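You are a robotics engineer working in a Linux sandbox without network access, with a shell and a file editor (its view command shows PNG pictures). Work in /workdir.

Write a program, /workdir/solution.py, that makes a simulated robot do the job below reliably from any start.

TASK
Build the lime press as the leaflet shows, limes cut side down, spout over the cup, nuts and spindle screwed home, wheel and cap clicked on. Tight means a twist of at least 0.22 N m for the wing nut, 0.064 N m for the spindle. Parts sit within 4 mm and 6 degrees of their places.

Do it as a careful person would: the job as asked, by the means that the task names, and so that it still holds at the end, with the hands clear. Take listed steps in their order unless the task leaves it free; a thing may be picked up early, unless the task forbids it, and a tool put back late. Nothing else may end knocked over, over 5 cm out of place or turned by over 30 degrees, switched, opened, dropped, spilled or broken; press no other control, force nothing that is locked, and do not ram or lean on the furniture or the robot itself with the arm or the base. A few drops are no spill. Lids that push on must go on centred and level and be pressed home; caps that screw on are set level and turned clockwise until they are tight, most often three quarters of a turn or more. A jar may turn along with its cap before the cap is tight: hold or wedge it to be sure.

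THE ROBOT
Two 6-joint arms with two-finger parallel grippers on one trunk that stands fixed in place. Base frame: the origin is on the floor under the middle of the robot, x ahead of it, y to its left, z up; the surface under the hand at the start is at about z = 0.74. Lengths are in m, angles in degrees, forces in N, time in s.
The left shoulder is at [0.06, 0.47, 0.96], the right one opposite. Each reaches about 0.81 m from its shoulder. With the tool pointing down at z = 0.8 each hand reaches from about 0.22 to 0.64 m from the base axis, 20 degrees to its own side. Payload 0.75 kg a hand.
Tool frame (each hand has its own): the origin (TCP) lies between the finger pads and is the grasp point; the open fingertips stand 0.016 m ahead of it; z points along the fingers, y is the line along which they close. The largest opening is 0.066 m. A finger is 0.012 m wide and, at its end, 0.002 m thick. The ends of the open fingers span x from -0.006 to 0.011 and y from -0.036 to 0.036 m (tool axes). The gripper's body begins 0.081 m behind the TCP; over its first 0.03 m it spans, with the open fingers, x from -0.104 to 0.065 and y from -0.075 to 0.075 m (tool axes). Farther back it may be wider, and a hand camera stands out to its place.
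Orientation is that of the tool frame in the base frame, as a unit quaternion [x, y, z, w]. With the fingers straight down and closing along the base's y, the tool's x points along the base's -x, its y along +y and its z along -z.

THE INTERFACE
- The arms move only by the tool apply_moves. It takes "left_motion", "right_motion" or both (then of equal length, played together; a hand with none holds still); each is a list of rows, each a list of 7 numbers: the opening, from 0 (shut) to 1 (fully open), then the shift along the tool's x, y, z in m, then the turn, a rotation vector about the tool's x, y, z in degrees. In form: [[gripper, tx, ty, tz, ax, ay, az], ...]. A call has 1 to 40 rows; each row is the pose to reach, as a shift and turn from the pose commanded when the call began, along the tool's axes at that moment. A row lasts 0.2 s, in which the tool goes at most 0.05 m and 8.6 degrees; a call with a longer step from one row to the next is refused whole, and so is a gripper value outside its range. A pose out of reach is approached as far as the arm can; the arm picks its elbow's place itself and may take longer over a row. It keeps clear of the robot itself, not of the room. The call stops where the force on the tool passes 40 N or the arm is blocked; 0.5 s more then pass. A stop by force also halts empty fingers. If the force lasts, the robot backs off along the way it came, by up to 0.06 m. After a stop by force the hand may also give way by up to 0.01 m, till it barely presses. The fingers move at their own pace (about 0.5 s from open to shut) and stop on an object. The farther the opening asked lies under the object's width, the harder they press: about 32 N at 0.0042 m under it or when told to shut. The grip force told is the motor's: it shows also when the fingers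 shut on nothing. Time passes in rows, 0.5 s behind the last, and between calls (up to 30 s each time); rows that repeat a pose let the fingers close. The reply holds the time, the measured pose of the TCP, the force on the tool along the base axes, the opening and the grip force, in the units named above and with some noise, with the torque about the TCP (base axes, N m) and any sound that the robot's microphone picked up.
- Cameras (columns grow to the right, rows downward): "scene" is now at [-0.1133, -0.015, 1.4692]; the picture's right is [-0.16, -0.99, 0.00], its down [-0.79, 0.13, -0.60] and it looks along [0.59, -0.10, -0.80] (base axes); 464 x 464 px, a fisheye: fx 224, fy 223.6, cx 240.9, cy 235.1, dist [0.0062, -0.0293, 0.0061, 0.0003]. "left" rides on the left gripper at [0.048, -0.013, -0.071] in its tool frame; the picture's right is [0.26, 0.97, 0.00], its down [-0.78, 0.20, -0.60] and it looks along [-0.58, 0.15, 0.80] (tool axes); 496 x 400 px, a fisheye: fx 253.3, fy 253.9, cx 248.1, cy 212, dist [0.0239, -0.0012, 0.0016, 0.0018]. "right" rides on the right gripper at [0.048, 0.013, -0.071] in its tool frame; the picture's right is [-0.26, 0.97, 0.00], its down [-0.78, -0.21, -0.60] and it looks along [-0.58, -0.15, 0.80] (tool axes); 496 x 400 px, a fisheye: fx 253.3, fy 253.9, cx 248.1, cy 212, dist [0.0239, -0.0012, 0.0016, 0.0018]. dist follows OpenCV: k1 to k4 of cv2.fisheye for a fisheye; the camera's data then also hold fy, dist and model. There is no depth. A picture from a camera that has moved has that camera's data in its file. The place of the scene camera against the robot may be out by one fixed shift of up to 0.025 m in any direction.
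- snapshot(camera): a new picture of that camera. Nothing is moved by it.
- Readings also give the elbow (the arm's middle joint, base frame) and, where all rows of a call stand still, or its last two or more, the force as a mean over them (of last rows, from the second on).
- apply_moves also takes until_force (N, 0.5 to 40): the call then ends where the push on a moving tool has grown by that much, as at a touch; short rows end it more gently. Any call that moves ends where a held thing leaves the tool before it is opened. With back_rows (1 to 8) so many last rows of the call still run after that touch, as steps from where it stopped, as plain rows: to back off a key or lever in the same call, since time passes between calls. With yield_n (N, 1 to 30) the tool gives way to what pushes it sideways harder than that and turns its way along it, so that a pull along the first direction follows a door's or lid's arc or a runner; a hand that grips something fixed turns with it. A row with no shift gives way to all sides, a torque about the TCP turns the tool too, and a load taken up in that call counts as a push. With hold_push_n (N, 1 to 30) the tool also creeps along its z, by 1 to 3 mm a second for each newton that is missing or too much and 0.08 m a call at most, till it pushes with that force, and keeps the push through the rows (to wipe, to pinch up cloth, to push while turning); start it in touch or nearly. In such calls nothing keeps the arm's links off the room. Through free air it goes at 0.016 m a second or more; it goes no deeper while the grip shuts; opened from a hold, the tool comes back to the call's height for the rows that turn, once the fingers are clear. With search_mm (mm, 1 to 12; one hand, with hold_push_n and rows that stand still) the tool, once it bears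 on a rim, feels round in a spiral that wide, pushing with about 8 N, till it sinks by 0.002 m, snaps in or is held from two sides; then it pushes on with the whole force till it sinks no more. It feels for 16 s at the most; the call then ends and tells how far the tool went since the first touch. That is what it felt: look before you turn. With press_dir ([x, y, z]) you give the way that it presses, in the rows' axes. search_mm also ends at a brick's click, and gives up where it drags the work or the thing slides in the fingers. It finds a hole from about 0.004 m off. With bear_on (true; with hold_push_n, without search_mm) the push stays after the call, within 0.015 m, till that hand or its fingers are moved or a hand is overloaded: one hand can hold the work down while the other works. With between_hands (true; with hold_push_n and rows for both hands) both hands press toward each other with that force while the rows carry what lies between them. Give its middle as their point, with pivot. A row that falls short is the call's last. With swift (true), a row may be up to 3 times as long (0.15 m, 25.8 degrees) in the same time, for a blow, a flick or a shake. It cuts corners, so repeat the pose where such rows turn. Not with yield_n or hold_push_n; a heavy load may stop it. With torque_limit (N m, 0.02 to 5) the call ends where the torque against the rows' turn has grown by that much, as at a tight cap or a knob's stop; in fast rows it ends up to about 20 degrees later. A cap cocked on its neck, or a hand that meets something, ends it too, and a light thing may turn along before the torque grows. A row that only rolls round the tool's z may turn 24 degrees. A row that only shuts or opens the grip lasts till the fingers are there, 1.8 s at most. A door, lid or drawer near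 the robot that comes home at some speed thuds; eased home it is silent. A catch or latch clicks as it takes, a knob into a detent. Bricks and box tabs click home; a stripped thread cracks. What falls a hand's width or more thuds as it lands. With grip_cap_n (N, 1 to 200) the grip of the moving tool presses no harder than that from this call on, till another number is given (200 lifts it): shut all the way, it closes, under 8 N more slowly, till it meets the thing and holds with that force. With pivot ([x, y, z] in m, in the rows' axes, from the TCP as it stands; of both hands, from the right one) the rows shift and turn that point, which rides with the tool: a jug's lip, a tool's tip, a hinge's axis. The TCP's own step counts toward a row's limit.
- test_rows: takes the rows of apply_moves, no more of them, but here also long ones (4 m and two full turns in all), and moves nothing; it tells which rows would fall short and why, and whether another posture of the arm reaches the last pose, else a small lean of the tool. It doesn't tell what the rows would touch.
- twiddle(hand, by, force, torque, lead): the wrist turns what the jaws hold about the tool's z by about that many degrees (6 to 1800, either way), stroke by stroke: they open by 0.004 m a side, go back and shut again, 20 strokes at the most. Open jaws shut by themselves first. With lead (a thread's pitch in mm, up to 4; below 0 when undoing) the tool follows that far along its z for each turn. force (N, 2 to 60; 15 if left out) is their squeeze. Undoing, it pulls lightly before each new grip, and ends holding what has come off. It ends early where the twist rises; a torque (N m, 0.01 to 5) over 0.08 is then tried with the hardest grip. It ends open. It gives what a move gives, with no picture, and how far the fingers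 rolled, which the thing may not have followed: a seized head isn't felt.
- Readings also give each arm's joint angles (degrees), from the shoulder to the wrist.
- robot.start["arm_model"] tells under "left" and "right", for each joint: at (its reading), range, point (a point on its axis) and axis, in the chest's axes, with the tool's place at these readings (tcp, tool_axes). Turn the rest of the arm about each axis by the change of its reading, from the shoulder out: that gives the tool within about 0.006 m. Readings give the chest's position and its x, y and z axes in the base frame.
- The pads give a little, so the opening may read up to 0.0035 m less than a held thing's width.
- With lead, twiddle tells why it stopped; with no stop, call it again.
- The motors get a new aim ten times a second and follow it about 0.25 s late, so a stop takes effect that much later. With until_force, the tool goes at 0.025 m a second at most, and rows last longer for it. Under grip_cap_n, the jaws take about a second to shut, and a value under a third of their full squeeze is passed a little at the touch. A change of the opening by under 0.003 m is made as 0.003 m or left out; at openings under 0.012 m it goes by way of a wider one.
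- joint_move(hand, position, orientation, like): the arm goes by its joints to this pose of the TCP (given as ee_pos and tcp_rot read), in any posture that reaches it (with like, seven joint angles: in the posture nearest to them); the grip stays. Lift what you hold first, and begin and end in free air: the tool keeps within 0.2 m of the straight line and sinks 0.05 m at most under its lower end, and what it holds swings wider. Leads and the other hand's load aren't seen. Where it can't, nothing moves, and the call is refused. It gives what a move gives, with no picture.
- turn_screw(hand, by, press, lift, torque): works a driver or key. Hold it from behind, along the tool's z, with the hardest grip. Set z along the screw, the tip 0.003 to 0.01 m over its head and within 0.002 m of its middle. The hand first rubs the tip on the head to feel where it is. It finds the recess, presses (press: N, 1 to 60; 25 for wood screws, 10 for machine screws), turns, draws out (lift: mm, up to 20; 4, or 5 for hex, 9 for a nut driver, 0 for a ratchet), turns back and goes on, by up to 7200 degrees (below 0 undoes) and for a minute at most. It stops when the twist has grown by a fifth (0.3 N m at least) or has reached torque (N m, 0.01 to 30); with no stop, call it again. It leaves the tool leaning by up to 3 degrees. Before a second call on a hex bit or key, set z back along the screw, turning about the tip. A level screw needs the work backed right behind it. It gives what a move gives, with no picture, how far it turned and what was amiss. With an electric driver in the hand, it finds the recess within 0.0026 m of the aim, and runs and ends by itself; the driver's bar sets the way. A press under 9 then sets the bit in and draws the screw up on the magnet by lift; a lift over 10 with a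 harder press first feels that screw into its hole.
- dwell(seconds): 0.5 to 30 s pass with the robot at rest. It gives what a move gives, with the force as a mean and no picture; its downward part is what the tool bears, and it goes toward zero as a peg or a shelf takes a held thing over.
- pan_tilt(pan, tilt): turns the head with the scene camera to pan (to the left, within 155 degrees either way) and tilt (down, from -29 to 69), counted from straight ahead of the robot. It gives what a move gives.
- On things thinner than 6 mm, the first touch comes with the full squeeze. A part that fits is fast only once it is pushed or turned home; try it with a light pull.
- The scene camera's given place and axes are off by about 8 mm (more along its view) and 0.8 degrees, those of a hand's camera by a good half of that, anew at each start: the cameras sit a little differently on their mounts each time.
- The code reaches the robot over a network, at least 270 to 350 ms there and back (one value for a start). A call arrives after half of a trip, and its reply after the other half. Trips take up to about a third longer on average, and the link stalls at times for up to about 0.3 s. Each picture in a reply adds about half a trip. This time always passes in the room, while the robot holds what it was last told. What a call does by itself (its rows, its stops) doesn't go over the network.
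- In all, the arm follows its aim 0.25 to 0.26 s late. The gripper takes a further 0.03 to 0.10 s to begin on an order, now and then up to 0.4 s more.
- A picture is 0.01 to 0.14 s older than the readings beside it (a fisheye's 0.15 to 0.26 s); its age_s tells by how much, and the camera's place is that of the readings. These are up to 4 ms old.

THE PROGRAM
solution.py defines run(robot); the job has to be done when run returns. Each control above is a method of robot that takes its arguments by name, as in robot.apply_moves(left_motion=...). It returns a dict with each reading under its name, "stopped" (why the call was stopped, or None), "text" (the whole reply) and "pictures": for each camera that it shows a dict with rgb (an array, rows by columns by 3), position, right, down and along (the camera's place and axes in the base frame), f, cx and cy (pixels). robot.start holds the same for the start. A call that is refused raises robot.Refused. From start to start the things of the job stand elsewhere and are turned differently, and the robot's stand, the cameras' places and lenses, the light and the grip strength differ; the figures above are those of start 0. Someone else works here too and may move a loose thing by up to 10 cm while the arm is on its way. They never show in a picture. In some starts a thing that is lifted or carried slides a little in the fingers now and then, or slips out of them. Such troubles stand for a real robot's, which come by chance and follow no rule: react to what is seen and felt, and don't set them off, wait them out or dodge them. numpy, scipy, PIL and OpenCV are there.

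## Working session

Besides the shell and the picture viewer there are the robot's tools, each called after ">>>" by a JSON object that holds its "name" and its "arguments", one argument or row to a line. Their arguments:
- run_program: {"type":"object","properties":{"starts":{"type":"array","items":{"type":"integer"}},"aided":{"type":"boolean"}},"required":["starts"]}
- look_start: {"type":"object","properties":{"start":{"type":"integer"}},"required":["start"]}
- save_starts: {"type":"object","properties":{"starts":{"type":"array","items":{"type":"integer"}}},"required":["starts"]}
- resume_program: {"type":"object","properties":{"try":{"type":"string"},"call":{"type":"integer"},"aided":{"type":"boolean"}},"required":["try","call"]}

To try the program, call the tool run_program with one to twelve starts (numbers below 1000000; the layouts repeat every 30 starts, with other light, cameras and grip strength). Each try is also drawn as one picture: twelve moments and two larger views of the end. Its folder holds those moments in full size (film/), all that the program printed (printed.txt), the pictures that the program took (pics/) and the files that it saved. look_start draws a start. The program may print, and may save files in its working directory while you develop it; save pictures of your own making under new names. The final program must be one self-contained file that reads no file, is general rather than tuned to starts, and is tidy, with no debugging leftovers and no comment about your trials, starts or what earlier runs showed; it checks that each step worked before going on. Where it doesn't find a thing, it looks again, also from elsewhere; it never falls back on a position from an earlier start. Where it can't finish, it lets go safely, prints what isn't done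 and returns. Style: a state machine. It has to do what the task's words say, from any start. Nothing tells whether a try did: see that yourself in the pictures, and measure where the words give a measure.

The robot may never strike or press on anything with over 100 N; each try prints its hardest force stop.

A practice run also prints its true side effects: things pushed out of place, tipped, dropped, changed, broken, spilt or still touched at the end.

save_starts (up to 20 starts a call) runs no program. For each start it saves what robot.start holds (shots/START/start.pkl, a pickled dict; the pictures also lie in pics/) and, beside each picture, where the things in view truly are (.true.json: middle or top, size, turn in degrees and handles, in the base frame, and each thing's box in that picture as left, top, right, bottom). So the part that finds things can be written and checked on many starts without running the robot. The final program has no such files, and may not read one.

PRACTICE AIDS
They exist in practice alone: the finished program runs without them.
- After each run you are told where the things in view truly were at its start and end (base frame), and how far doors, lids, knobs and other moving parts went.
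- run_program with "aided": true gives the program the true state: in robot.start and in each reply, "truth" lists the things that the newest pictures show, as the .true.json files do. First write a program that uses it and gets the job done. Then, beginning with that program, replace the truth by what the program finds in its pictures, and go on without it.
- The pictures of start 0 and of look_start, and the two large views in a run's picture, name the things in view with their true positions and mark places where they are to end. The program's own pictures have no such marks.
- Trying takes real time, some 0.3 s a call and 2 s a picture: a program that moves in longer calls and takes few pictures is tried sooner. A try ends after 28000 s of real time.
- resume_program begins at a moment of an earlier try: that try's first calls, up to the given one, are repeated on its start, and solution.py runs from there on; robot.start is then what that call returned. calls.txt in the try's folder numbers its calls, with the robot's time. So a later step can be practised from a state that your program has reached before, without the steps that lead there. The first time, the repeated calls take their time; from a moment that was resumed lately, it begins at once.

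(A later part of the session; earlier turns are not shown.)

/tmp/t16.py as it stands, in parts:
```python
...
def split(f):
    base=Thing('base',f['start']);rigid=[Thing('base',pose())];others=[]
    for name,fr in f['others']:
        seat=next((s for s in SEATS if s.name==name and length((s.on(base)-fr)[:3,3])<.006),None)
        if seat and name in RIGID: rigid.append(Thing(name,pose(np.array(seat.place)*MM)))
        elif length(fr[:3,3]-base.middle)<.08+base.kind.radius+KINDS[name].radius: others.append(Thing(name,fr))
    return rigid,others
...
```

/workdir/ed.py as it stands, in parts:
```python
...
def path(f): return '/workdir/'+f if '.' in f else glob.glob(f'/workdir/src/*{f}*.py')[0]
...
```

>>> {"name": "run_program", "arguments": {
  "starts": [123,124,125,126,127,128,129,131,145,148]
}}

```text
start 123: the program ran to its end; ended at 1298 s after 509 calls; force stops 0; side effects: none; picture: runs/055_start123/film.png
truly, at the start (base frame, m): screw press base middle [0.433, 0.09, 0.837], turned -90.0 degrees; juice cup middle [0.267, 0.031, 0.76], turned -37.0 degrees; pip strainer middle [0.271, 0.151, 0.751], turned -86.0 degrees; juice pan middle [0.472, 0.307, 0.754], turned -92.0 degrees; slotted press ring middle [0.602, 0.496, 0.765], turned -15.0 degrees; brass sieve middle [0.362, 0.529, 0.752], turned 136.0 degrees; lime half middle [0.295, -0.094, 0.757], turned -33.0 degrees; lime half middle [0.344, -0.395, 0.753], turned 75.0 degrees; lime half middle [0.332, -0.259, 0.761], turned 95.0 degrees; press plate middle [0.307, 0.334, 0.759], turned -89.0 degrees; crossbar middle [0.411, -0.201, 0.75], turned -82.0 degrees; washer middle [0.497, -0.22, 0.757], turned -90.0 degrees; brass sleeve middle [0.662, -0.344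, 0.765], turned 119.0 degrees; washer middle [0.497, -0.26, 0.757], turned -90.0 degrees; wing nut middle [0.68, -0.126, 0.748], turned 112.0 degrees; wing nut middle [0.299, -0.201, 0.756], turned -8.0 degrees
truly, at the end (base frame, m): screw press base middle [0.427, 0.202, 0.837], turned -127.0 degrees; juice cup middle [0.371, 0.244, 0.774], turned -12.0 degrees; pip strainer middle [0.37, 0.243, 0.794], turned -77.0 degrees; juice pan middle [0.448, 0.185, 0.82], turned -126.0 degrees; slotted press ring middle [0.46, 0.178, 0.841], turned -23.0 degrees; brass sieve middle [0.46, 0.177, 0.828], turned 130.0 degrees; lime half middle [0.437, 0.197, 0.833], turned -160.0 degrees; lime half middle [0.271, -0.078, 0.753], turned 7.0 degrees; lime half middle [0.457, 0.149, 0.833], turned 104.0 degrees; press plate middle [0.293, 0.35, 0.759], turned -89.0 degrees; crossbar middle [0.411, -0.201, 0.75], turned -82.0 degrees; brass sleeve middle [0.662, -0.344, 0.765], turned 119.0 degrees; wing nut middle [0.301, -0.202, 0.756], turned -8.0 degrees; spindle middle [0.346, -0.064, 0.753], turned -18.0 degrees; hand wheel middle [0.531, -0.398, 0.748], turned -6.0 degrees; end cap middle [0.25, -0.268, 0.749], turned 131.0 degrees
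put_down: the spindle isn't where it should be
insert: the lime has slipped out of the fingers
not done: lime, plate, sleeve, sleeve, crossbar, washer, washer, nut, nut, spindle, wheel, cap

start 124: the program ran to its end; ended at 2615 s after 1105 calls; force stops 0; side effects: none; picture: runs/055_start124/film.png
truly, at the start (base frame, m): screw press base middle [0.478, -0.067, 0.837], turned 2.0 degrees; juice cup middle [0.39, -0.237, 0.76], turned -125.0 degrees; pip strainer middle [0.363, 0.095, 0.751], turned 96.0 degrees; juice pan middle [0.533, 0.16, 0.754], turned -98.0 degrees; slotted press ring middle [0.557, 0.347, 0.765], turned -176.0 degrees; brass sieve middle [0.393, 0.39, 0.752], turned -139.0 degrees; lime half middle [0.361, -0.573, 0.753], turned -97.0 degrees; lime half middle [0.662, -0.565, 0.753], turned 40.0 degrees; lime half middle [0.531, -0.572, 0.753], turned -114.0 degrees; press plate middle [0.36, 0.202, 0.759], turned -90.0 degrees; crossbar middle [0.485, -0.319, 0.75], turned -88.0 degrees; brass sleeve middle [0.43, -0.37, 0.765], turned 11.0 degrees; washer middle [0.547, -0.37, 0.757], turned -90.0 degrees; brass sleeve middle [0.637, -0.147, 0.765], turned -173.0 degrees; washer middle [0.547, -0.41, 0.757], turned -90.0 degrees; wing nut middle [0.447, -0.47, 0.748], turned 179.0 degrees
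truly, at the end (base frame, m): screw press base middle [0.41, 0.159, 0.837], turned 27.0 degrees; juice cup middle [0.442, 0.097, 0.774], turned -97.0 degrees; pip strainer middle [0.441, 0.097, 0.794], turned 96.0 degrees; juice pan middle [0.398, 0.185, 0.82], turned 27.0 degrees; slotted press ring middle [0.391, 0.195, 0.841], turned 163.0 degrees; press plate middle [0.39, 0.197, 0.865], turned -78.0 degrees; crossbar middle [0.39, 0.196, 0.912], turned 27.0 degrees; washer middle [0.307, 0.153, 0.919], turned -59.0 degrees; brass sleeve middle [0.307, 0.153, 0.877], turned -131.0 degrees; washer middle [0.475, 0.239, 0.919], turned -72.0 degrees; wing nut middle [0.474, 0.239, 0.932], turned -177.0 degrees; wing nut middle [0.307, 0.153, 0.932], turned 16.0 degrees; spindle middle [0.391, 0.196, 0.932], turned -133.0 degrees; hand wheel middle [0.391, 0.196, 0.958], turned 57.0 degrees; end cap middle [0.391, 0.196, 0.976], turned 85.0 degrees; small lime board middle [0.352, -0.385, 0.744], turned -90.0 degrees
pick: the cup isn't where it should be
the press is built

start 125: the program ran to its end; ended at 2630 s after 1104 calls; force stops 0; side effects: none; picture: runs/055_start125/film.png
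truly, at the start (base frame, m): screw press base middle [0.466, -0.014, 0.837], turned -95.0 degrees; juice cup middle [0.275, -0.081, 0.76], turned -150.0 degrees; pip strainer middle [0.266, 0.124, 0.751], turned 91.0 degrees; juice pan middle [0.475, 0.205, 0.754], turned -91.0 degrees; slotted press ring middle [0.482, 0.412, 0.765], turned 57.0 degrees; brass sieve middle [0.308, 0.411, 0.752], turned 53.0 degrees; lime half middle [0.263, 0.001, 0.753], turned 49.0 degrees; lime half middle [0.242, -0.444, 0.753], turned 110.0 degrees; lime half middle [0.291, -0.268, 0.761], turned -83.0 degrees; press plate middle [0.31, 0.252, 0.759], turned -90.0 degrees; crossbar middle [0.436, -0.282, 0.75], turned -90.0 degrees; brass sleeve middle [0.624, -0.476, 0.765], turned 77.0 degrees; washer middle [0.5, -0.321, 0.757], turned -91.0 degrees; brass sleeve middle [0.32, -0.186, 0.765], turned 22.0 degrees; washer middle [0.499, -0.361, 0.757], turned -91.0 degrees; wing nut middle [0.574, -0.355, 0.756], turned -91.0 degrees
truly, at the end (base frame, m): screw press base middle [0.395, 0.213, 0.837], turned -120.0 degrees; juice cup middle [0.334, 0.248, 0.774], turned -135.0 degrees; pip strainer middle [0.334, 0.247, 0.794], turned 96.0 degrees; juice pan middle [0.418, 0.199, 0.82], turned -121.0 degrees; slotted press ring middle [0.432, 0.191, 0.841], turned 6.0 degrees; press plate middle [0.43, 0.191, 0.865], turned -74.0 degrees; crossbar middle [0.431, 0.192, 0.912], turned -120.0 degrees; washer middle [0.478, 0.273, 0.919], turned -69.0 degrees; washer middle [0.384, 0.111, 0.919], turned -38.0 degrees; wing nut middle [0.384, 0.11, 0.932], turned 23.0 degrees; wing nut middle [0.478, 0.274, 0.932], turned 34.0 degrees; spindle middle [0.431, 0.192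, 0.932], turned 174.0 degrees; hand wheel middle [0.431, 0.192, 0.958], turned 78.0 degrees; end cap middle [0.431, 0.192, 0.976], turned 160.0 degrees; small lime board middle [0.302, -0.335, 0.744], turned -90.0 degrees; parts board middle [0.527, -0.302, 0.757], turned -91.0 degrees
put_down: the nut has slipped out of the fingers
pick: the nut lies otherwise than it seemed
pick: the nut lies otherwise than it seemed
the press is built

start 126: the program ran to its end; ended at 2570 s after 1106 calls; force stops 0; side effects: none; picture: runs/055_start126/film.png
truly, at the start (base frame, m): screw press base middle [0.433, -0.01, 0.837], turned -90.0 degrees; juice cup middle [0.342, -0.195, 0.76], turned -6.0 degrees; pip strainer middle [0.267, 0.1, 0.751], turned 129.0 degrees; juice pan middle [0.466, 0.21, 0.754], turned -97.0 degrees; slotted press ring middle [0.667, 0.378, 0.765], turned 55.0 degrees; brass sieve middle [0.378, 0.426, 0.752], turned -61.0 degrees; lime half middle [0.6, -0.055, 0.753], turned 77.0 degrees; lime half middle [0.359, -0.264, 0.758], turned -4.0 degrees; lime half middle [0.345, -0.386, 0.759], turned 14.0 degrees; press plate middle [0.287, 0.224, 0.759], turned -13.0 degrees; crossbar middle [0.421, -0.325, 0.75], turned 87.0 degrees; brass sleeve middle [0.587, 0.062, 0.765], turned 83.0 degrees; washer middle [0.497, -0.32, 0.757], turned -90.0 degrees; brass sleeve middle [0.369, -0.532, 0.765], turned 54.0 degrees; washer middle [0.497, -0.36, 0.757], turned -90.0 degrees; wing nut middle [0.621, -0.389, 0.748], turned 64.0 degrees
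truly, at the end (base frame, m): screw press base middle [0.406, 0.199, 0.837], turned -125.0 degrees; juice cup middle [0.349, 0.238, 0.774], turned 4.0 degrees; pip strainer middle [0.35, 0.238, 0.794], turned 170.0 degrees; juice pan middle [0.429, 0.185, 0.82], turned -124.0 degrees; slotted press ring middle [0.441, 0.176, 0.841], turned 53.0 degrees; press plate middle [0.443, 0.176, 0.865], turned -3.0 degrees; crossbar middle [0.441, 0.176, 0.912], turned 55.0 degrees; washer middle [0.494, 0.253, 0.919], turned 2.0 degrees; washer middle [0.387, 0.099, 0.919], turned 16.0 degrees; wing nut middle [0.387, 0.098, 0.932], turned 31.0 degrees; wing nut middle [0.494, 0.253, 0.932], turned 28.0 degrees; spindle middle [0.441, 0.176, 0.932], turned -98.0 degrees; hand wheel middle [0.441, 0.176, 0.958], turned -83.0 degrees; end cap middle [0.441, 0.176, 0.976], turned -122.0 degrees; small lime board middle [0.301, -0.352, 0.744], turned -95.0 degrees; parts board middle [0.528, -0.3, 0.757], turned -89.0 degrees
pick: the nut lies otherwise than it seemed
the press is built

start 127: the program ran to its end; ended at 2574 s after 1118 calls; force stops 0; side effects: none; picture: runs/055_start127/film.png
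truly, at the start (base frame, m): screw press base middle [0.417, -0.012, 0.837], turned -86.0 degrees; juice cup middle [0.287, -0.199, 0.76], turned -75.0 degrees; pip strainer middle [0.245, 0.12, 0.751], turned 65.0 degrees; juice pan middle [0.513, 0.222, 0.754], turned -80.0 degrees; slotted press ring middle [0.712, 0.405, 0.765], turned -149.0 degrees; brass sieve middle [0.443, 0.45, 0.752], turned 45.0 degrees; lime half middle [0.257, -0.303, 0.761], turned -21.0 degrees; lime half middle [0.236, -0.111, 0.753], turned 172.0 degrees; lime half middle [0.282, -0.404, 0.761], turned -103.0 degrees; press plate middle [0.307, 0.256, 0.759], turned 1.0 degrees; crossbar middle [0.389, -0.297, 0.75], turned -91.0 degrees; brass sleeve middle [0.428, -0.17, 0.748], turned -87.0 degrees; washer middle [0.482, -0.316, 0.757], turned -93.0 degrees; brass sleeve middle [0.624, -0.19, 0.765], turned 10.0 degrees; washer middle [0.48, -0.356, 0.757], turned -93.0 degrees; wing nut middle [0.381, -0.494, 0.748], turned 171.0 degrees
truly, at the end (base frame, m): screw press base middle [0.395, 0.213, 0.837], turned -118.0 degrees; juice cup middle [0.333, 0.245, 0.774], turned -44.0 degrees; pip strainer middle [0.333, 0.244, 0.794], turned -157.0 degrees; juice pan middle [0.42, 0.201, 0.82], turned -118.0 degrees; slotted press ring middle [0.433, 0.194, 0.841], turned -161.0 degrees; brass sieve middle [0.433, 0.193, 0.828], turned -14.0 degrees; press plate middle [0.434, 0.193, 0.865], turned 3.0 degrees; crossbar middle [0.433, 0.193, 0.912], turned -118.0 degrees; brass sleeve middle [0.477, 0.276, 0.877], turned 84.0 degrees; washer middle [0.478, 0.276, 0.919], turned -51.0 degrees; brass sleeve middle [0.387, 0.111, 0.877], turned 26.0 degrees; washer middle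 [0.387, 0.111, 0.919], turned -10.0 degrees; wing nut middle [0.387, 0.111, 0.932], turned -142.0 degrees; wing nut middle [0.477, 0.276, 0.932], turned 53.0 degrees; spindle middle [0.433, 0.193, 0.932], turned -131.0 degrees; hand wheel middle [0.433, 0.193, 0.958], turned 92.0 degrees
pick: the sieve has slipped out of the fingers
put_down: the crossbar has slipped out of the fingers
pick: the nut lies otherwise than it seemed
the press is built

start 128: the program ran to its end; ended at 2375 s after 1000 calls; force stops 0; side effects: none; picture: runs/055_start128/film.png
truly, at the start (base frame, m): screw press base middle [0.533, 0.09, 0.837], turned -90.0 degrees; juice cup middle [0.367, 0.007, 0.76], turned 115.0 degrees; pip strainer middle [0.378, 0.225, 0.751], turned -94.0 degrees; juice pan middle [0.58, 0.356, 0.754], turned -77.0 degrees; slotted press ring middle [0.689, 0.554, 0.765], turned -34.0 degrees; brass sieve middle [0.462, 0.545, 0.752], turned 175.0 degrees; lime half middle [0.379, -0.179, 0.759], turned 29.0 degrees; lime half middle [0.454, -0.296, 0.759], turned -18.0 degrees; lime half middle [0.36, -0.352, 0.761], turned -134.0 degrees; press plate middle [0.39, 0.334, 0.759], turned -81.0 degrees; crossbar middle [0.51, -0.428, 0.75], turned 180.0 degrees; brass sleeve middle [0.753, -0.372, 0.765], turned -130.0 degrees; washer middle [0.597, -0.22, 0.757], turned -90.0 degrees; brass sleeve middle [0.458, -0.069, 0.765], turned -157.0 degrees; washer middle [0.597, -0.26, 0.757], turned -90.0 degrees; wing nut middle [0.371, 0.158, 0.748], turned 114.0 degrees
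truly, at the end (base frame, m): screw press base middle [0.4, 0.203, 0.837], turned -113.0 degrees; juice cup middle [0.336, 0.23, 0.774], turned 138.0 degrees; pip strainer middle [0.337, 0.229, 0.794], turned -87.0 degrees; juice pan middle [0.426, 0.193, 0.82], turned -113.0 degrees; slotted press ring middle [0.439, 0.186, 0.841], turned -43.0 degrees; brass sieve middle [0.438, 0.184, 0.828], turned 92.0 degrees; lime half middle [0.411, 0.198, 0.833], turned -130.0 degrees; lime half middle [0.444, 0.155, 0.833], turned -11.0 degrees; press plate middle [0.441, 0.186, 0.865], turned -88.0 degrees; crossbar middle [0.439, 0.187, 0.912], turned -113.0 degrees; brass sleeve middle [0.402, 0.1, 0.877], turned -169.0 degrees; washer middle [0.475, 0.274, 0.919], turned -45.0 degrees; brass sleeve middle [0.474, 0.274, 0.877], turned -149.0 degrees; washer middle [0.403, 0.1, 0.919], turned 30.0 degrees; wing nut middle [0.475, 0.273, 0.932], turned 41.0 degrees; wing nut middle [0.402, 0.1, 0.932], turned 45.0 degrees
the press is built

start 129: the program ran to its end; ended at 2422 s after 1039 calls; force stops 0; side effects: none; picture: runs/055_start129/film.png
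truly, at the start (base frame, m): screw press base middle [0.433, 0.04, 0.837], turned -90.0 degrees; juice cup middle [0.305, -0.127, 0.76], turned 175.0 degrees; pip strainer middle [0.274, 0.109, 0.751], turned 107.0 degrees; juice pan middle [0.539, 0.301, 0.754], turned 94.0 degrees; slotted press ring middle [0.52, 0.511, 0.765], turned 157.0 degrees; brass sieve middle [0.314, 0.459, 0.752], turned -64.0 degrees; lime half middle [0.332, -0.265, 0.761], turned 155.0 degrees; lime half middle [0.334, -0.402, 0.76], turned 4.0 degrees; lime half middle [0.269, -0.006, 0.753], turned 126.0 degrees; press plate middle [0.309, 0.289, 0.759], turned -168.0 degrees; crossbar middle [0.421, -0.214, 0.75], turned -91.0 degrees; brass sleeve middle [0.615, -0.12, 0.765], turned -63.0 degrees; washer middle [0.497, -0.27, 0.757], turned -90.0 degrees; washer middle [0.497, -0.31, 0.757], turned -90.0 degrees; wing nut middle [0.366, -0.183, 0.748], turned -176.0 degrees; wing nut middle [0.231, -0.14, 0.748], turned 78.0 degrees
truly, at the end (base frame, m): screw press base middle [0.318, 0.191, 0.837], turned -81.0 degrees; juice cup middle [0.249, 0.18, 0.774], turned -113.0 degrees; pip strainer middle [0.25, 0.179, 0.794], turned 90.0 degrees; juice pan middle [0.345, 0.194, 0.82], turned -80.0 degrees; slotted press ring middle [0.359, 0.197, 0.841], turned 109.0 degrees; press plate middle [0.36, 0.198, 0.865], turned -158.0 degrees; crossbar middle [0.36, 0.197, 0.912], turned -81.0 degrees; brass sleeve middle [0.345, 0.291, 0.877], turned -71.0 degrees; washer middle [0.345, 0.29, 0.919], turned -30.0 degrees; wing nut middle [0.374, 0.105, 0.932], turned -88.0 degrees; wing nut middle [0.346, 0.29, 0.932], turned 76.0 degrees; spindle middle [0.36, 0.197,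 0.932], turned -156.0 degrees; hand wheel middle [0.36, 0.197, 0.958], turned -92.0 degrees; end cap middle [0.36, 0.197, 0.976], turned -143.0 degrees; small lime board middle [0.311, -0.304, 0.744], turned -84.0 degrees; parts board middle [0.528, -0.25, 0.757], turned -90.0 degrees
pick: the plate isn't where it should be
pick: the nut has slipped out of the fingers
pick: the nut lies otherwise than it seemed
the press is built

start 131: the program ran to its end; ended at 2333 s after 1007 calls; force stops 0; side effects: none; picture: runs/055_start131/film.png
truly, at the start (base frame, m): screw press base middle [0.412, 0.001, 0.837], turned -91.0 degrees; juice cup middle [0.325, -0.178, 0.76], turned 66.0 degrees; pip strainer middle [0.251, 0.12, 0.751], turned 172.0 degrees; juice pan middle [0.499, 0.215, 0.754], turned -95.0 degrees; slotted press ring middle [0.536, 0.496, 0.765], turned -106.0 degrees; brass sieve middle [0.39, 0.503, 0.752], turned -176.0 degrees; lime half middle [0.258, 0.04, 0.753], turned -175.0 degrees; lime half middle [0.253, -0.102, 0.753], turned 91.0 degrees; lime half middle [0.364, -0.492, 0.753], turned 77.0 degrees; press plate middle [0.307, 0.302, 0.759], turned 53.0 degrees; crossbar middle [0.432, -0.241, 0.75], turned -91.0 degrees; brass sleeve middle [0.726, -0.233, 0.765], turned 94.0 degrees; washer middle [0.497, -0.32, 0.757], turned -90.0 degrees; brass sleeve middle [0.426, -0.485, 0.765], turned -13.0 degrees; washer middle [0.497, -0.36, 0.757], turned -90.0 degrees; wing nut middle [0.382, -0.414, 0.748], turned -165.0 degrees
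truly, at the end (base frame, m): screw press base middle [0.398, 0.197, 0.837], turned -127.0 degrees; juice cup middle [0.343, 0.238, 0.774], turned -75.0 degrees; pip strainer middle [0.343, 0.238, 0.794], turned -60.0 degrees; juice pan middle [0.42, 0.18, 0.82], turned -125.0 degrees; slotted press ring middle [0.432, 0.171, 0.841], turned 176.0 degrees; press plate middle [0.433, 0.171, 0.865], turned 46.0 degrees; crossbar middle [0.432, 0.172, 0.912], turned -127.0 degrees; washer middle [0.488, 0.247, 0.919], turned -29.0 degrees; washer middle [0.376, 0.097, 0.919], turned -14.0 degrees; wing nut middle [0.375, 0.097, 0.932], turned -151.0 degrees; wing nut middle [0.488, 0.247, 0.932], turned -153.0 degrees; spindle middle [0.432, 0.172, 0.932], turned -172.0 degrees; hand wheel middle [0.432, 0.172, 0.958], turned -168.0 degrees; end cap middle [0.432, 0.172, 0.976], turned -56.0 degrees; small lime board middle [0.302, -0.335, 0.744], turned -90.0 degrees; parts board middle [0.528, -0.3, 0.757], turned -90.0 degrees
pick: the lime isn't where it should be
the press is built

start 145: the program ran to its end; ended at 2298 s after 981 calls; force stops 0; side effects: none; picture: runs/055_start145/film.png
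truly, at the start (base frame, m): screw press base middle [0.442, 0.006, 0.837], turned 0.0 degrees; juice cup middle [0.274, -0.106, 0.76], turned -57.0 degrees; pip strainer middle [0.258, 0.125, 0.751], turned -83.0 degrees; juice pan middle [0.499, 0.249, 0.754], turned -86.0 degrees; slotted press ring middle [0.683, 0.396, 0.765], turned -4.0 degrees; brass sieve middle [0.42, 0.478, 0.752], turned 73.0 degrees; lime half middle [0.303, -0.26, 0.761], turned -88.0 degrees; lime half middle [0.275, -0.322, 0.761], turned 78.0 degrees; lime half middle [0.309, -0.506, 0.753], turned -45.0 degrees; press plate middle [0.314, 0.267, 0.759], turned -62.0 degrees; crossbar middle [0.386, -0.258, 0.75], turned -89.0 degrees; brass sleeve middle [0.341, -0.14, 0.765], turned -117.0 degrees; washer middle [0.481, -0.294, 0.757], turned -90.0 degrees; brass sleeve middle [0.508, -0.468, 0.765], turned 76.0 degrees; washer middle [0.481, -0.334, 0.757], turned -90.0 degrees; wing nut middle [0.421, -0.517, 0.748], turned 3.0 degrees
truly, at the end (base frame, m): screw press base middle [0.332, 0.081, 0.837], turned 3.0 degrees; juice cup middle [0.335, 0.011, 0.774], turned -9.0 degrees; pip strainer middle [0.336, 0.012, 0.794], turned -138.0 degrees; juice pan middle [0.331, 0.108, 0.82], turned 3.0 degrees; slotted press ring middle [0.331, 0.123, 0.841], turned -122.0 degrees; brass sieve middle [0.33, 0.121, 0.828], turned 31.0 degrees; press plate middle [0.332, 0.122, 0.865], turned 151.0 degrees; crossbar middle [0.33, 0.123, 0.912], turned 3.0 degrees; washer middle [0.237, 0.118, 0.919], turned -64.0 degrees; wing nut middle [0.424, 0.127, 0.932], turned -18.0 degrees; wing nut middle [0.236, 0.118, 0.932], turned -20.0 degrees; spindle middle [0.33, 0.123,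 0.932], turned -158.0 degrees; hand wheel middle [0.33, 0.123, 0.958], turned 81.0 degrees; end cap middle [0.33, 0.123, 0.976], turned -29.0 degrees; small lime board middle [0.305, -0.325, 0.744], turned -88.0 degrees; parts board middle [0.508, -0.273, 0.757], turned -90.0 degrees
choose: the cap can't be brought to its place as it seems to lie
choose: the cap can't be brought to its place as it seems to lie
choose: the cap can't be brought to its place as it seems to lie
the press is built

start 148: the program ran to its end; ended at 2629 s after 1093 calls; force stops 0; side effects: none; picture: runs/055_start148/film.png
truly, at the start (base frame, m): screw press base middle [0.411, 0.005, 0.837], turned -94.0 degrees; juice cup middle [0.352, -0.175, 0.76], turned 161.0 degrees; pip strainer middle [0.239, -0.014, 0.751], turned -169.0 degrees; juice pan middle [0.491, 0.241, 0.754], turned 1.0 degrees; slotted press ring middle [0.553, 0.435, 0.765], turned 65.0 degrees; brass sieve middle [0.382, 0.435, 0.752], turned 2.0 degrees; lime half middle [0.302, -0.519, 0.753], turned -149.0 degrees; lime half middle [0.297, -0.378, 0.761], turned -100.0 degrees; lime half middle [0.354, -0.448, 0.757], turned -98.0 degrees; press plate middle [0.287, 0.21, 0.759], turned 164.0 degrees; crossbar middle [0.428, -0.277, 0.75], turned -84.0 degrees; brass sleeve middle [0.24, -0.255, 0.765], turned 161.0 degrees; washer middle [0.497, -0.32, 0.757], turned -90.0 degrees; brass sleeve middle [0.258, -0.168, 0.765], turned 73.0 degrees; washer middle [0.497, -0.36, 0.757], turned -90.0 degrees; wing nut middle [0.583, -0.509, 0.748], turned -35.0 degrees
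truly, at the end (base frame, m): screw press base middle [0.373, 0.209, 0.837], turned -110.0 degrees; juice cup middle [0.308, 0.232, 0.774], turned 155.0 degrees; pip strainer middle [0.31, 0.23, 0.794], turned -41.0 degrees; juice pan middle [0.399, 0.199, 0.82], turned -110.0 degrees; slotted press ring middle [0.412, 0.194, 0.841], turned 15.0 degrees; press plate middle [0.413, 0.195, 0.865], turned 173.0 degrees; crossbar middle [0.412, 0.195, 0.912], turned -110.0 degrees; brass sleeve middle [0.38, 0.106, 0.877], turned 170.0 degrees; washer middle [0.444, 0.282, 0.919], turned -32.0 degrees; brass sleeve middle [0.444, 0.283, 0.877], turned 83.0 degrees; washer middle [0.381, 0.106, 0.919], turned -12.0 degrees; wing nut middle [0.381, 0.106, 0.932], turned -149.0 degrees; wing nut middle [0.444, 0.283, 0.932], turned -167.0 degrees; spindle middle [0.412, 0.195, 0.932], turned 14.0 degrees; hand wheel middle [0.412, 0.195, 0.958], turned -149.0 degrees; end cap middle [0.412, 0.195, 0.976], turned 48.0 degrees
the press is built
```

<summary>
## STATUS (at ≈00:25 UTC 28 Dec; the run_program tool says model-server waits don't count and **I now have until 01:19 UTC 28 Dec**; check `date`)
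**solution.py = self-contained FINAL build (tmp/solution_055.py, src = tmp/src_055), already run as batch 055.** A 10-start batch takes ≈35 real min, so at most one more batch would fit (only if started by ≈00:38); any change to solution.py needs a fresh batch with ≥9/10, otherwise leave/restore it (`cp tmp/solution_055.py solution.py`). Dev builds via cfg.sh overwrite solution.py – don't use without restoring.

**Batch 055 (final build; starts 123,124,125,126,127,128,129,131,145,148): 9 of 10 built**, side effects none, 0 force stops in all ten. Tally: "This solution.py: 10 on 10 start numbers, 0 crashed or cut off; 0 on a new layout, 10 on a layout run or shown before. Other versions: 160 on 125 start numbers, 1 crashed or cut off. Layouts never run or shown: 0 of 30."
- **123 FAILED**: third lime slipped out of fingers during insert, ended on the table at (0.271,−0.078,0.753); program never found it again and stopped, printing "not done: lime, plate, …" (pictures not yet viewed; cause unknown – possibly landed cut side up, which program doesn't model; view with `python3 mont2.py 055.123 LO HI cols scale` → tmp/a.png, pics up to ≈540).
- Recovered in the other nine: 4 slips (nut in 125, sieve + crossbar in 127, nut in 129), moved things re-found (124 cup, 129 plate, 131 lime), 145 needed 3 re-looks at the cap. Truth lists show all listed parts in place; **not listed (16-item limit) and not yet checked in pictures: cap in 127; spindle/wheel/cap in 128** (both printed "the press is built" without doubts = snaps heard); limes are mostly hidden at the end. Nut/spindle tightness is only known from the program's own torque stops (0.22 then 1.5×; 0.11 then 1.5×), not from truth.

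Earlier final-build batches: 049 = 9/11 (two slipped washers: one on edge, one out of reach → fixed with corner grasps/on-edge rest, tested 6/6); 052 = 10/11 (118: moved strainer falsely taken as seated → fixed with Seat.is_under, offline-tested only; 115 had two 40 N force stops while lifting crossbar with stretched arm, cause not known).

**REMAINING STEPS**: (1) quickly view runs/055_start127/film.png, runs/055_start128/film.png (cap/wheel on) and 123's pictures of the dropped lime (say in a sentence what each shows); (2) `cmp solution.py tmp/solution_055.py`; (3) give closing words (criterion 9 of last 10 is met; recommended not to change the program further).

```bash
cd /workdir; cmp solution.py tmp/solution_055.py && echo same; wc -l solution.py; ls runs/055_start123 runs/055_start127 runs/055_start128; tail -n 60 runs/055_start123/printed.txt
```

```text
same
2679 solution.py
runs/055_start123:
calls.txt
film
film.png
pics
printed.txt
solution.py

runs/055_start127:
calls.txt
film
film.png
pics
printed.txt
solution.py

runs/055_start128:
calls.txt
film
film.png
pics
printed.txt
solution.py
put_down: the spindle isn't where it should be
insert: the lime has slipped out of the fingers
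not done: lime, plate, sleeve, sleeve, crossbar, washer, washer, nut, nut, spindle, wheel, cap
```

View /workdir/runs/055_start127/film.png

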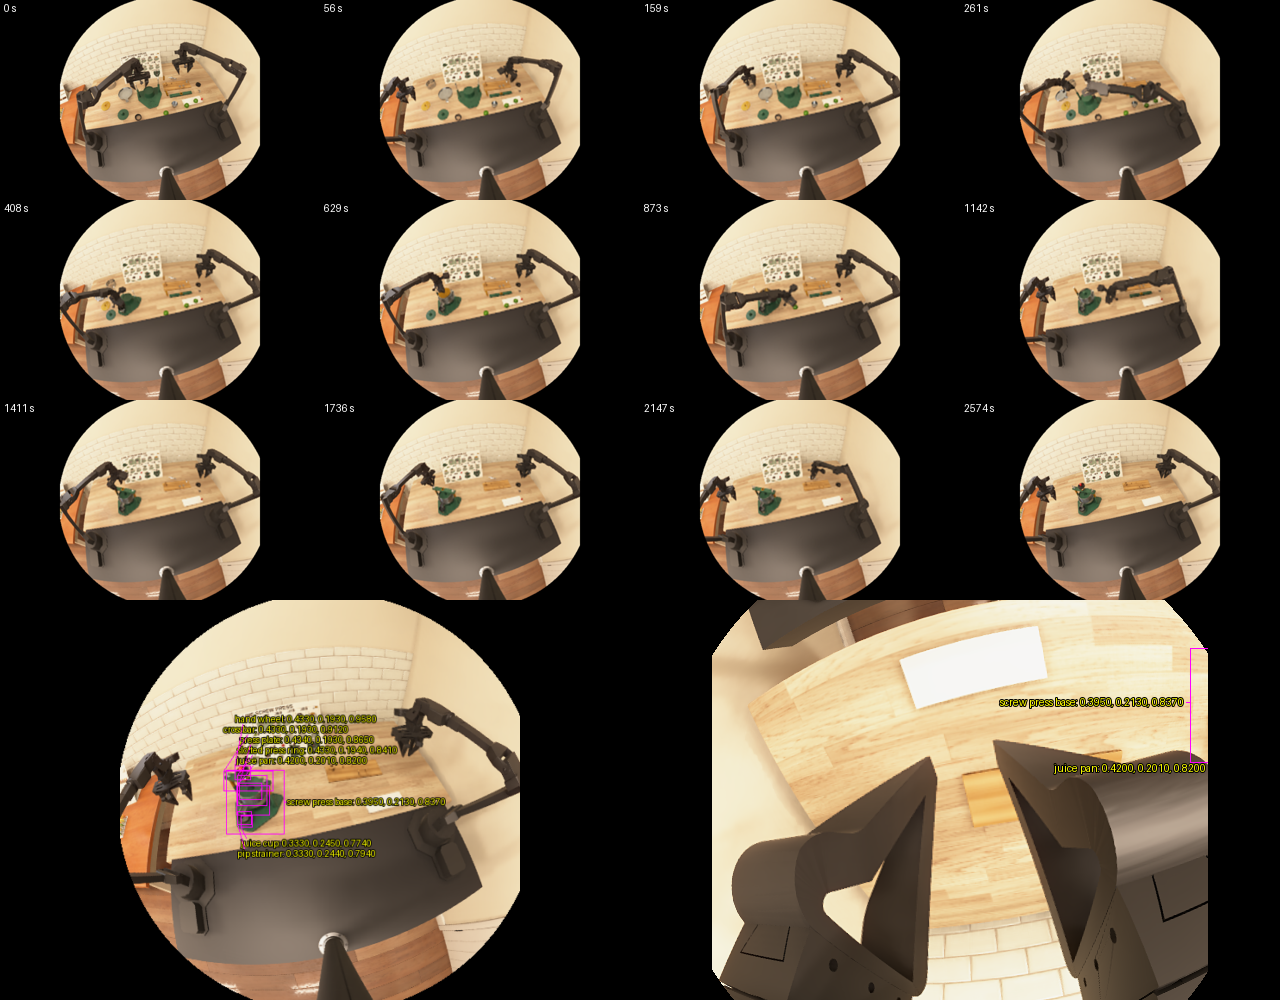

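View /workdir/runs/055_start128/film.png

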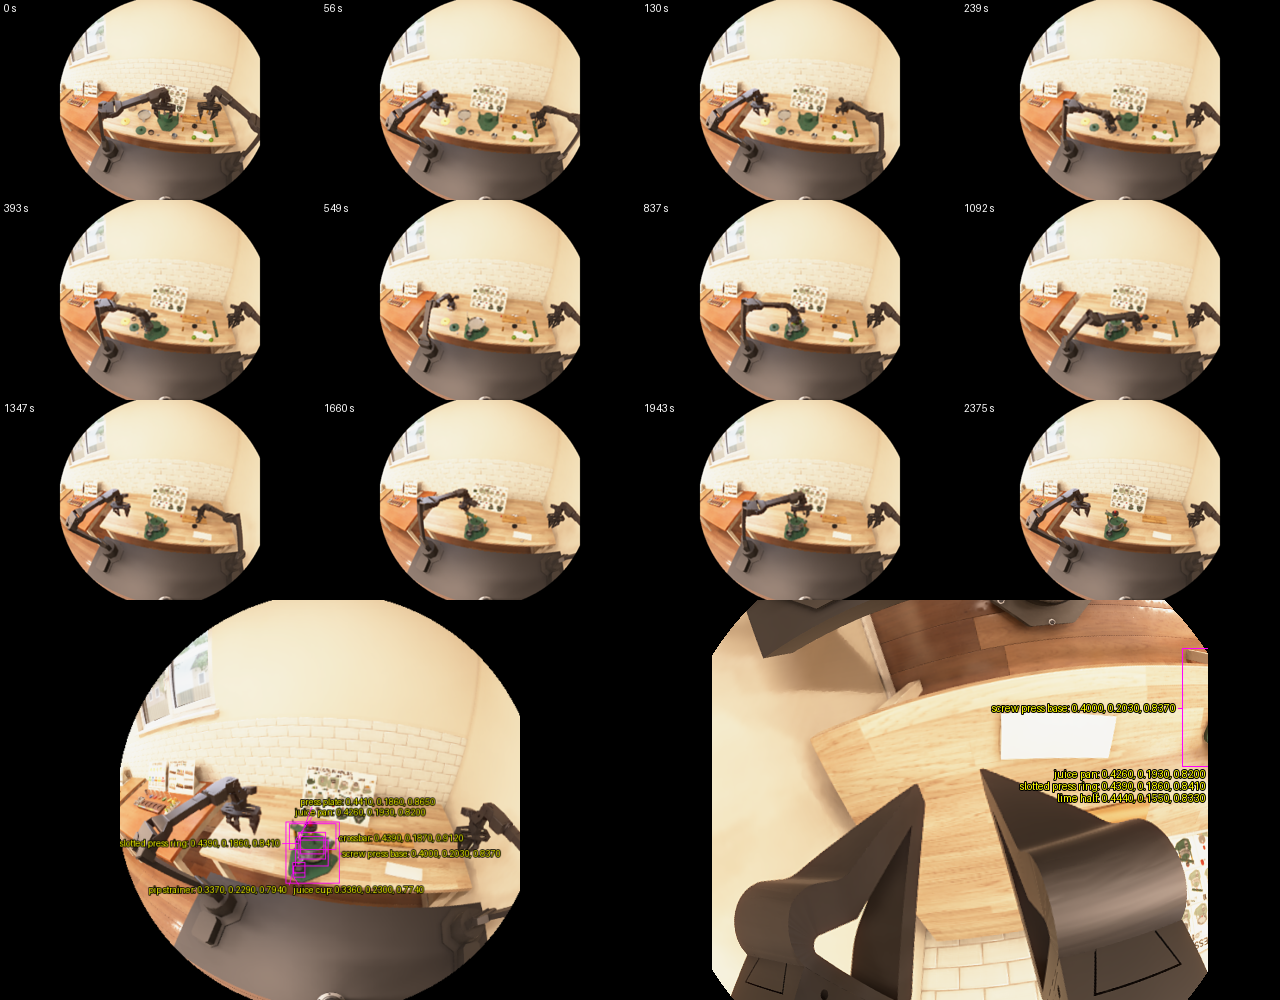

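View /workdir/runs/055_start123/film.png

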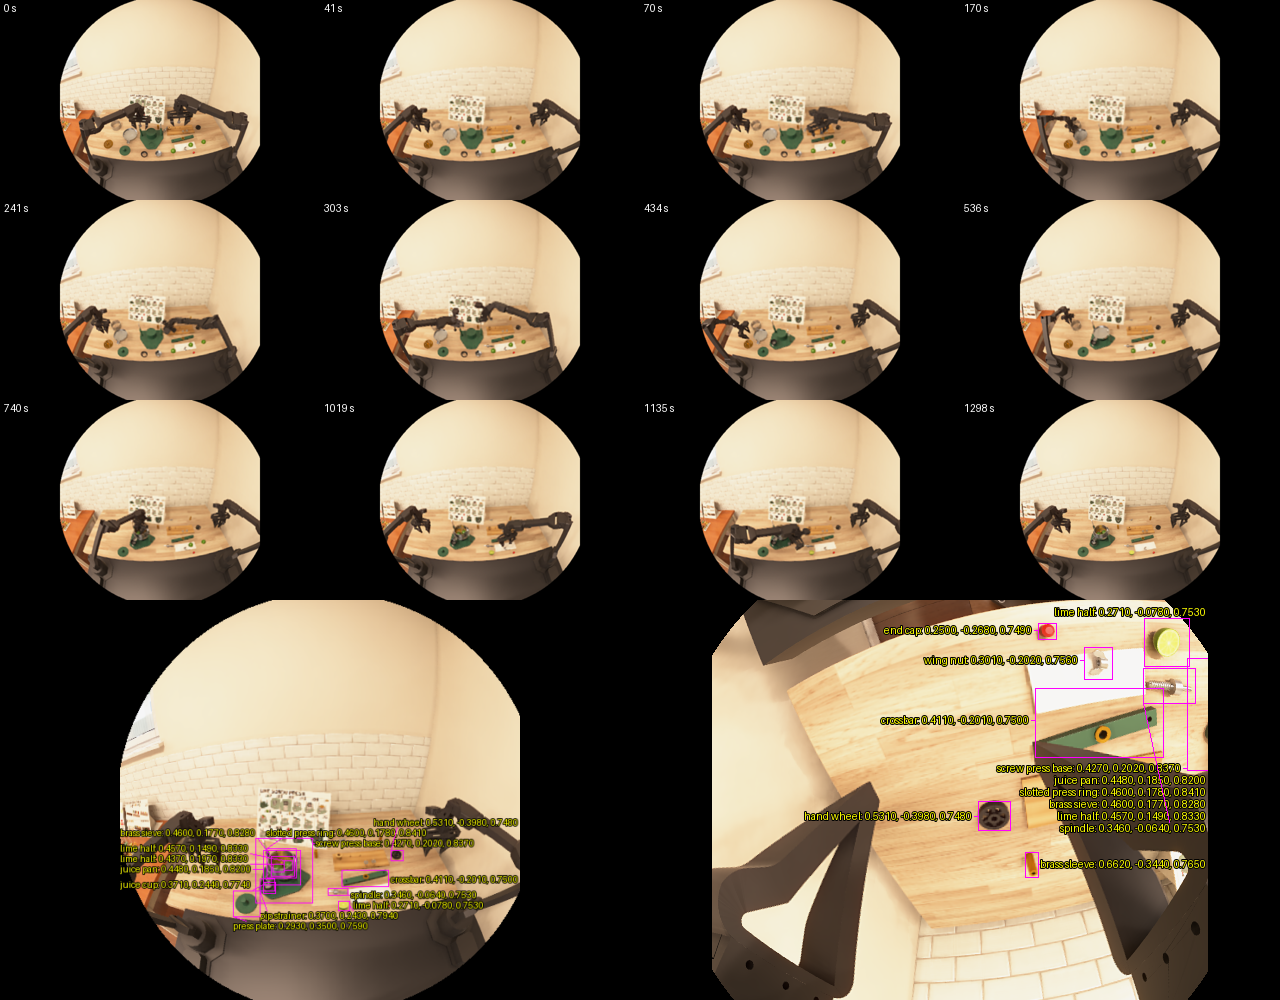

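In the pictures of 127 and 128, no parts are left on the table and both hands are clear, but the press is too small to judge the cap. In 123 the dropped lime lies cut side up, and the spindle lies on its side next to it. I'll look closer at all three.

```bash
cd /workdir; cat mont2.py; for s in 123 127 128; do echo == $s; ls runs/055_start$s/pics | grep png | tail -n 8; cat runs/055_start$s/printed.txt; done
python3 - <<'E'
from PIL import Image, ImageDraw
import glob
rows=[]
for s in (127,128):
    fs=sorted(glob.glob(f'runs/055_start{s}/pics/*left.png'))[-3:]
    rows.append([(f,Image.open(f).convert('RGB')) for f in fs])
W,H=496,400
m=Image.new('RGB',(W*3,H*2))
d=ImageDraw.Draw(m)
for j,r in enumerate(rows):
    for i,(f,im) in enumerate(r):
        m.paste(im,(i*W,j*H)); d.text((i*W+4,j*H+4),f[5:],fill=(255,0,0))
m.save('tmp/end_check.png')
E
grep -n "isn't where it should be" -B25 -A10 solution.py | head -n 120
```

```text
import sys,glob,os,cv2,numpy as np
run,lo,hi,cols,scale=sys.argv[1],int(sys.argv[2]),int(sys.argv[3]),int(sys.argv[4]),float(sys.argv[5])
step=int(sys.argv[6]) if len(sys.argv)>6 else 1
a,b=run.split('.')
fs=sorted(glob.glob(f'runs/{a}_start{b}/pics/*.png'),key=lambda f:int(os.path.basename(f).split('_')[0]))
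fs=[f for f in fs if lo<=int(os.path.basename(f).split('_')[0])<=hi][::step]
ims=[]
for f in fs:
    im=cv2.resize(cv2.imread(f),(int(496*scale),int(400*scale)),interpolation=cv2.INTER_AREA)
    cv2.putText(im,os.path.basename(f)[:-4],(3,14),0,0.5,(0,255,255),1); ims.append(im)
while len(ims)%cols: ims.append(np.zeros_like(ims[0]))
cv2.imwrite('tmp/a.png',np.vstack([np.hstack(ims[i:i+cols]) for i in range(0,len(ims),cols)]))
print(len(fs))
== 123
543_left.png
546_right.png
549_left.png
552_left.png
554_left.png
556_left.png
558_left.png
560_left.png
put_down: the spindle isn't where it should be
insert: the lime has slipped out of the fingers
not done: lime, plate, sleeve, sleeve, crossbar, washer, washer, nut, nut, spindle, wheel, cap
== 127
972_left.png
974_left.png
976_left.png
979_right.png
981_right.png
990_right.png
995_right.png
998_left.png
pick: the sieve has slipped out of the fingers
put_down: the crossbar has slipped out of the fingers
pick: the nut lies otherwise than it seemed
the press is built
== 128
964_right.png
971_right.png
977_right.png
980_left.png
982_left.png
990_left.png
992_left.png
997_left.png
the press is built
8-import numpy as np
9-from scipy.optimize import linear_sum_assignment
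10-from scipy.spatial.transform import Rotation
11-
12-MM = 0.001
13-DEG = np.pi / 180
14-TABLE = 0.74
15-X, Y, Z = np.eye(3)
16-
17-
18-class Failed(Exception):
19-    """A step did not work out."""
20-
21-
22-class Blocked(Failed):
23-    """An arm did not get where it was sent."""
24-
25-    def __init__(self, arm, why="has met something"):
26-        super().__init__(f"the {arm.side} hand {why}")
27-        self.arm = arm
28-
29-
30-class Lost(Failed):
31-    """A thing has to be looked for anew."""
32-
33:    def __init__(self, thing, why="isn't where it should be"):
34-        super().__init__(f"the {thing.name} {why}")
35-        self.thing = thing
36-
37-
38-# ---------------------------------------------------------------- geometry
39-
40-def turn(axis, angle):
41-    """Rotation matrices about an axis; the angle may be an array."""
42-    angle = np.asarray(angle, float)[..., None, None]
43-    k = np.cross(np.eye(3), unit(np.asarray(axis, float)))
```

View /workdir/tmp/end_check.png

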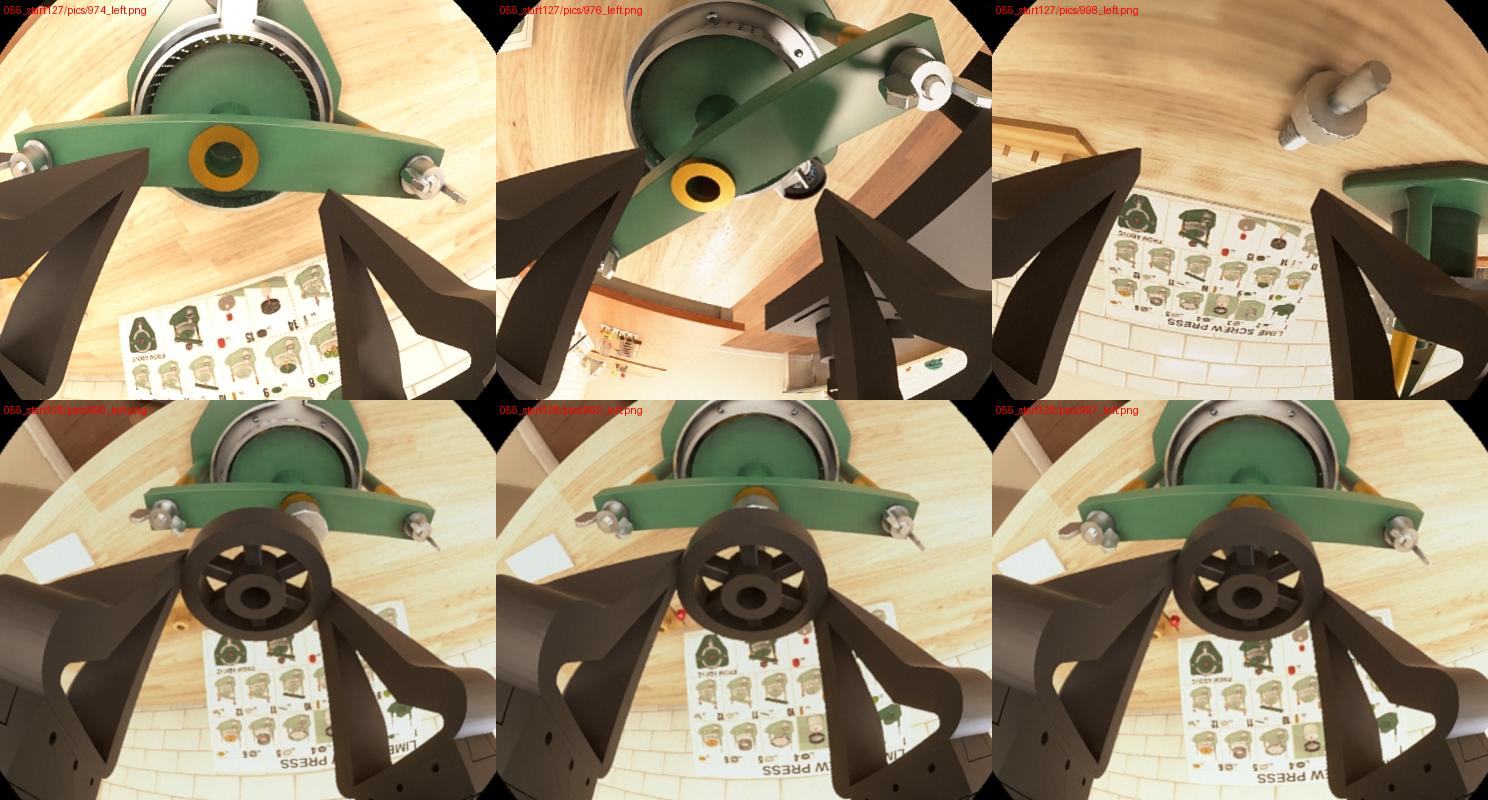

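These show the spindle and wheel steps, not the end, because I sorted the file names as text and missed the numbers above 999. I'll redo it in numeric order and add the spindle pictures from 123.

```bash
cd /workdir; python3 - <<'E'
from PIL import Image, ImageDraw
import glob, os
num=lambda f:int(os.path.basename(f).split('_')[0])
rows=[]
for s in (127,128):
    fs=sorted(glob.glob(f'runs/055_start{s}/pics/*.png'),key=num)[-3:]
    rows.append([(f,Image.open(f).convert('RGB')) for f in fs])
W,H=496,400
m=Image.new('RGB',(W*3,H*2))
d=ImageDraw.Draw(m)
for j,r in enumerate(rows):
    for i,(f,im) in enumerate(r):
        m.paste(im,(i*W,j*H)); d.text((i*W+4,j*H+4),f[5:],fill=(255,0,0))
m.save('tmp/end_check.png')
E
ls runs/055_start127/film; grep -n -i -E "left the tool|thud|slip" runs/055_start123/calls.txt | head; sed -n 1,5p runs/055_start123/calls.txt; ls runs/055_start123/pics | grep png | sort -n | tr '\n' ' '
```

```text
00_0s.png
01_56s.png
02_159s.png
03_261s.png
04_408s.png
05_629s.png
06_873s.png
07_1142s.png
08_1411s.png
09_1736s.png
10_2147s.png
11_2574s.png
1 1.8 s joint_move
2 3.7 s joint_move
3 5.8 s apply_moves
4 6.1 s snapshot
5 9.6 s apply_moves
000_left.png 000_right.png 000_scene.png 005_left.png 007_left.png 010_left.png 013_left.png 017_left.png 019_left.png 022_left.png 024_left.png 028_right.png 031_right.png 033_right.png 036_right.png 040_right.png 042_right.png 045_right.png 047_right.png 052_left.png 054_left.png 057_left.png 059_left.png 062_left.png 064_left.png 072_left.png 078_left.png 081_left.png 083_left.png 091_left.png 097_left.png 101_right.png 103_right.png 115_right.png 121_right.png 124_right.png 128_left.png 131_left.png 133_right.png 147_left.png 151_left.png 153_left.png 160_left.png 163_left.png 167_left.png 171_left.png 173_left.png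 176_left.png 178_left.png 186_left.png 188_left.png 193_left.png 198_left.png 200_left.png 202_left.png 205_left.png 207_left.png 209_left.png 217_left.png 219_left.png 228_left.png 230_left.png 238_left.png 240_left.png 245_left.png 251_left.png 253_left.png 255_left.png 258_left.png 265_left.png 267_left.png 271_left.png 277_left.png 279_left.png 281_left.png 283_left.png 291_left.png 293_left.png 297_left.png 302_left.png 304_left.png 306_left.png 309_left.png 311_left.png 313_left.png 315_left.png 317_left.png 329_left.png 331_left.png 333_left.png 335_left.png 344_left.png 347_left.png 349_left.png 351_left.png 358_left.png 360_left.png 365_left.png 370_left.png 372_left.png 375_right.png 377_right.png 385_right.png 390_right.png 393_left.png 395_left.png 403_left.png 405_left.png 409_left.png 414_left.png 416_left.png 419_right.png 421_right.png 429_right.png 434_right.png 437_left.png 439_left.png 452_left.png 454_left.png 457_right.png 460_left.png 464_right.png 467_left.png 470_right.png 472_right.png 474_right.png 476_right.png 479_right.png 481_right.png 484_left.png 487_right.png 490_left.png 492_left.png 495_left.png 497_left.png 499_left.png 501_left.png 504_right.png 506_right.png 508_right.png 510_right.png 513_left.png 517_right.png 520_left.png 522_left.png 524_left.png 526_left.png 528_left.png 530_left.png 534_right.png 536_right.png 538_right.png 540_right.png 543_left.png 546_right.png 549_left.png 552_left.png 554_left.png 556_left.png 558_left.png 560_left.png 
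```

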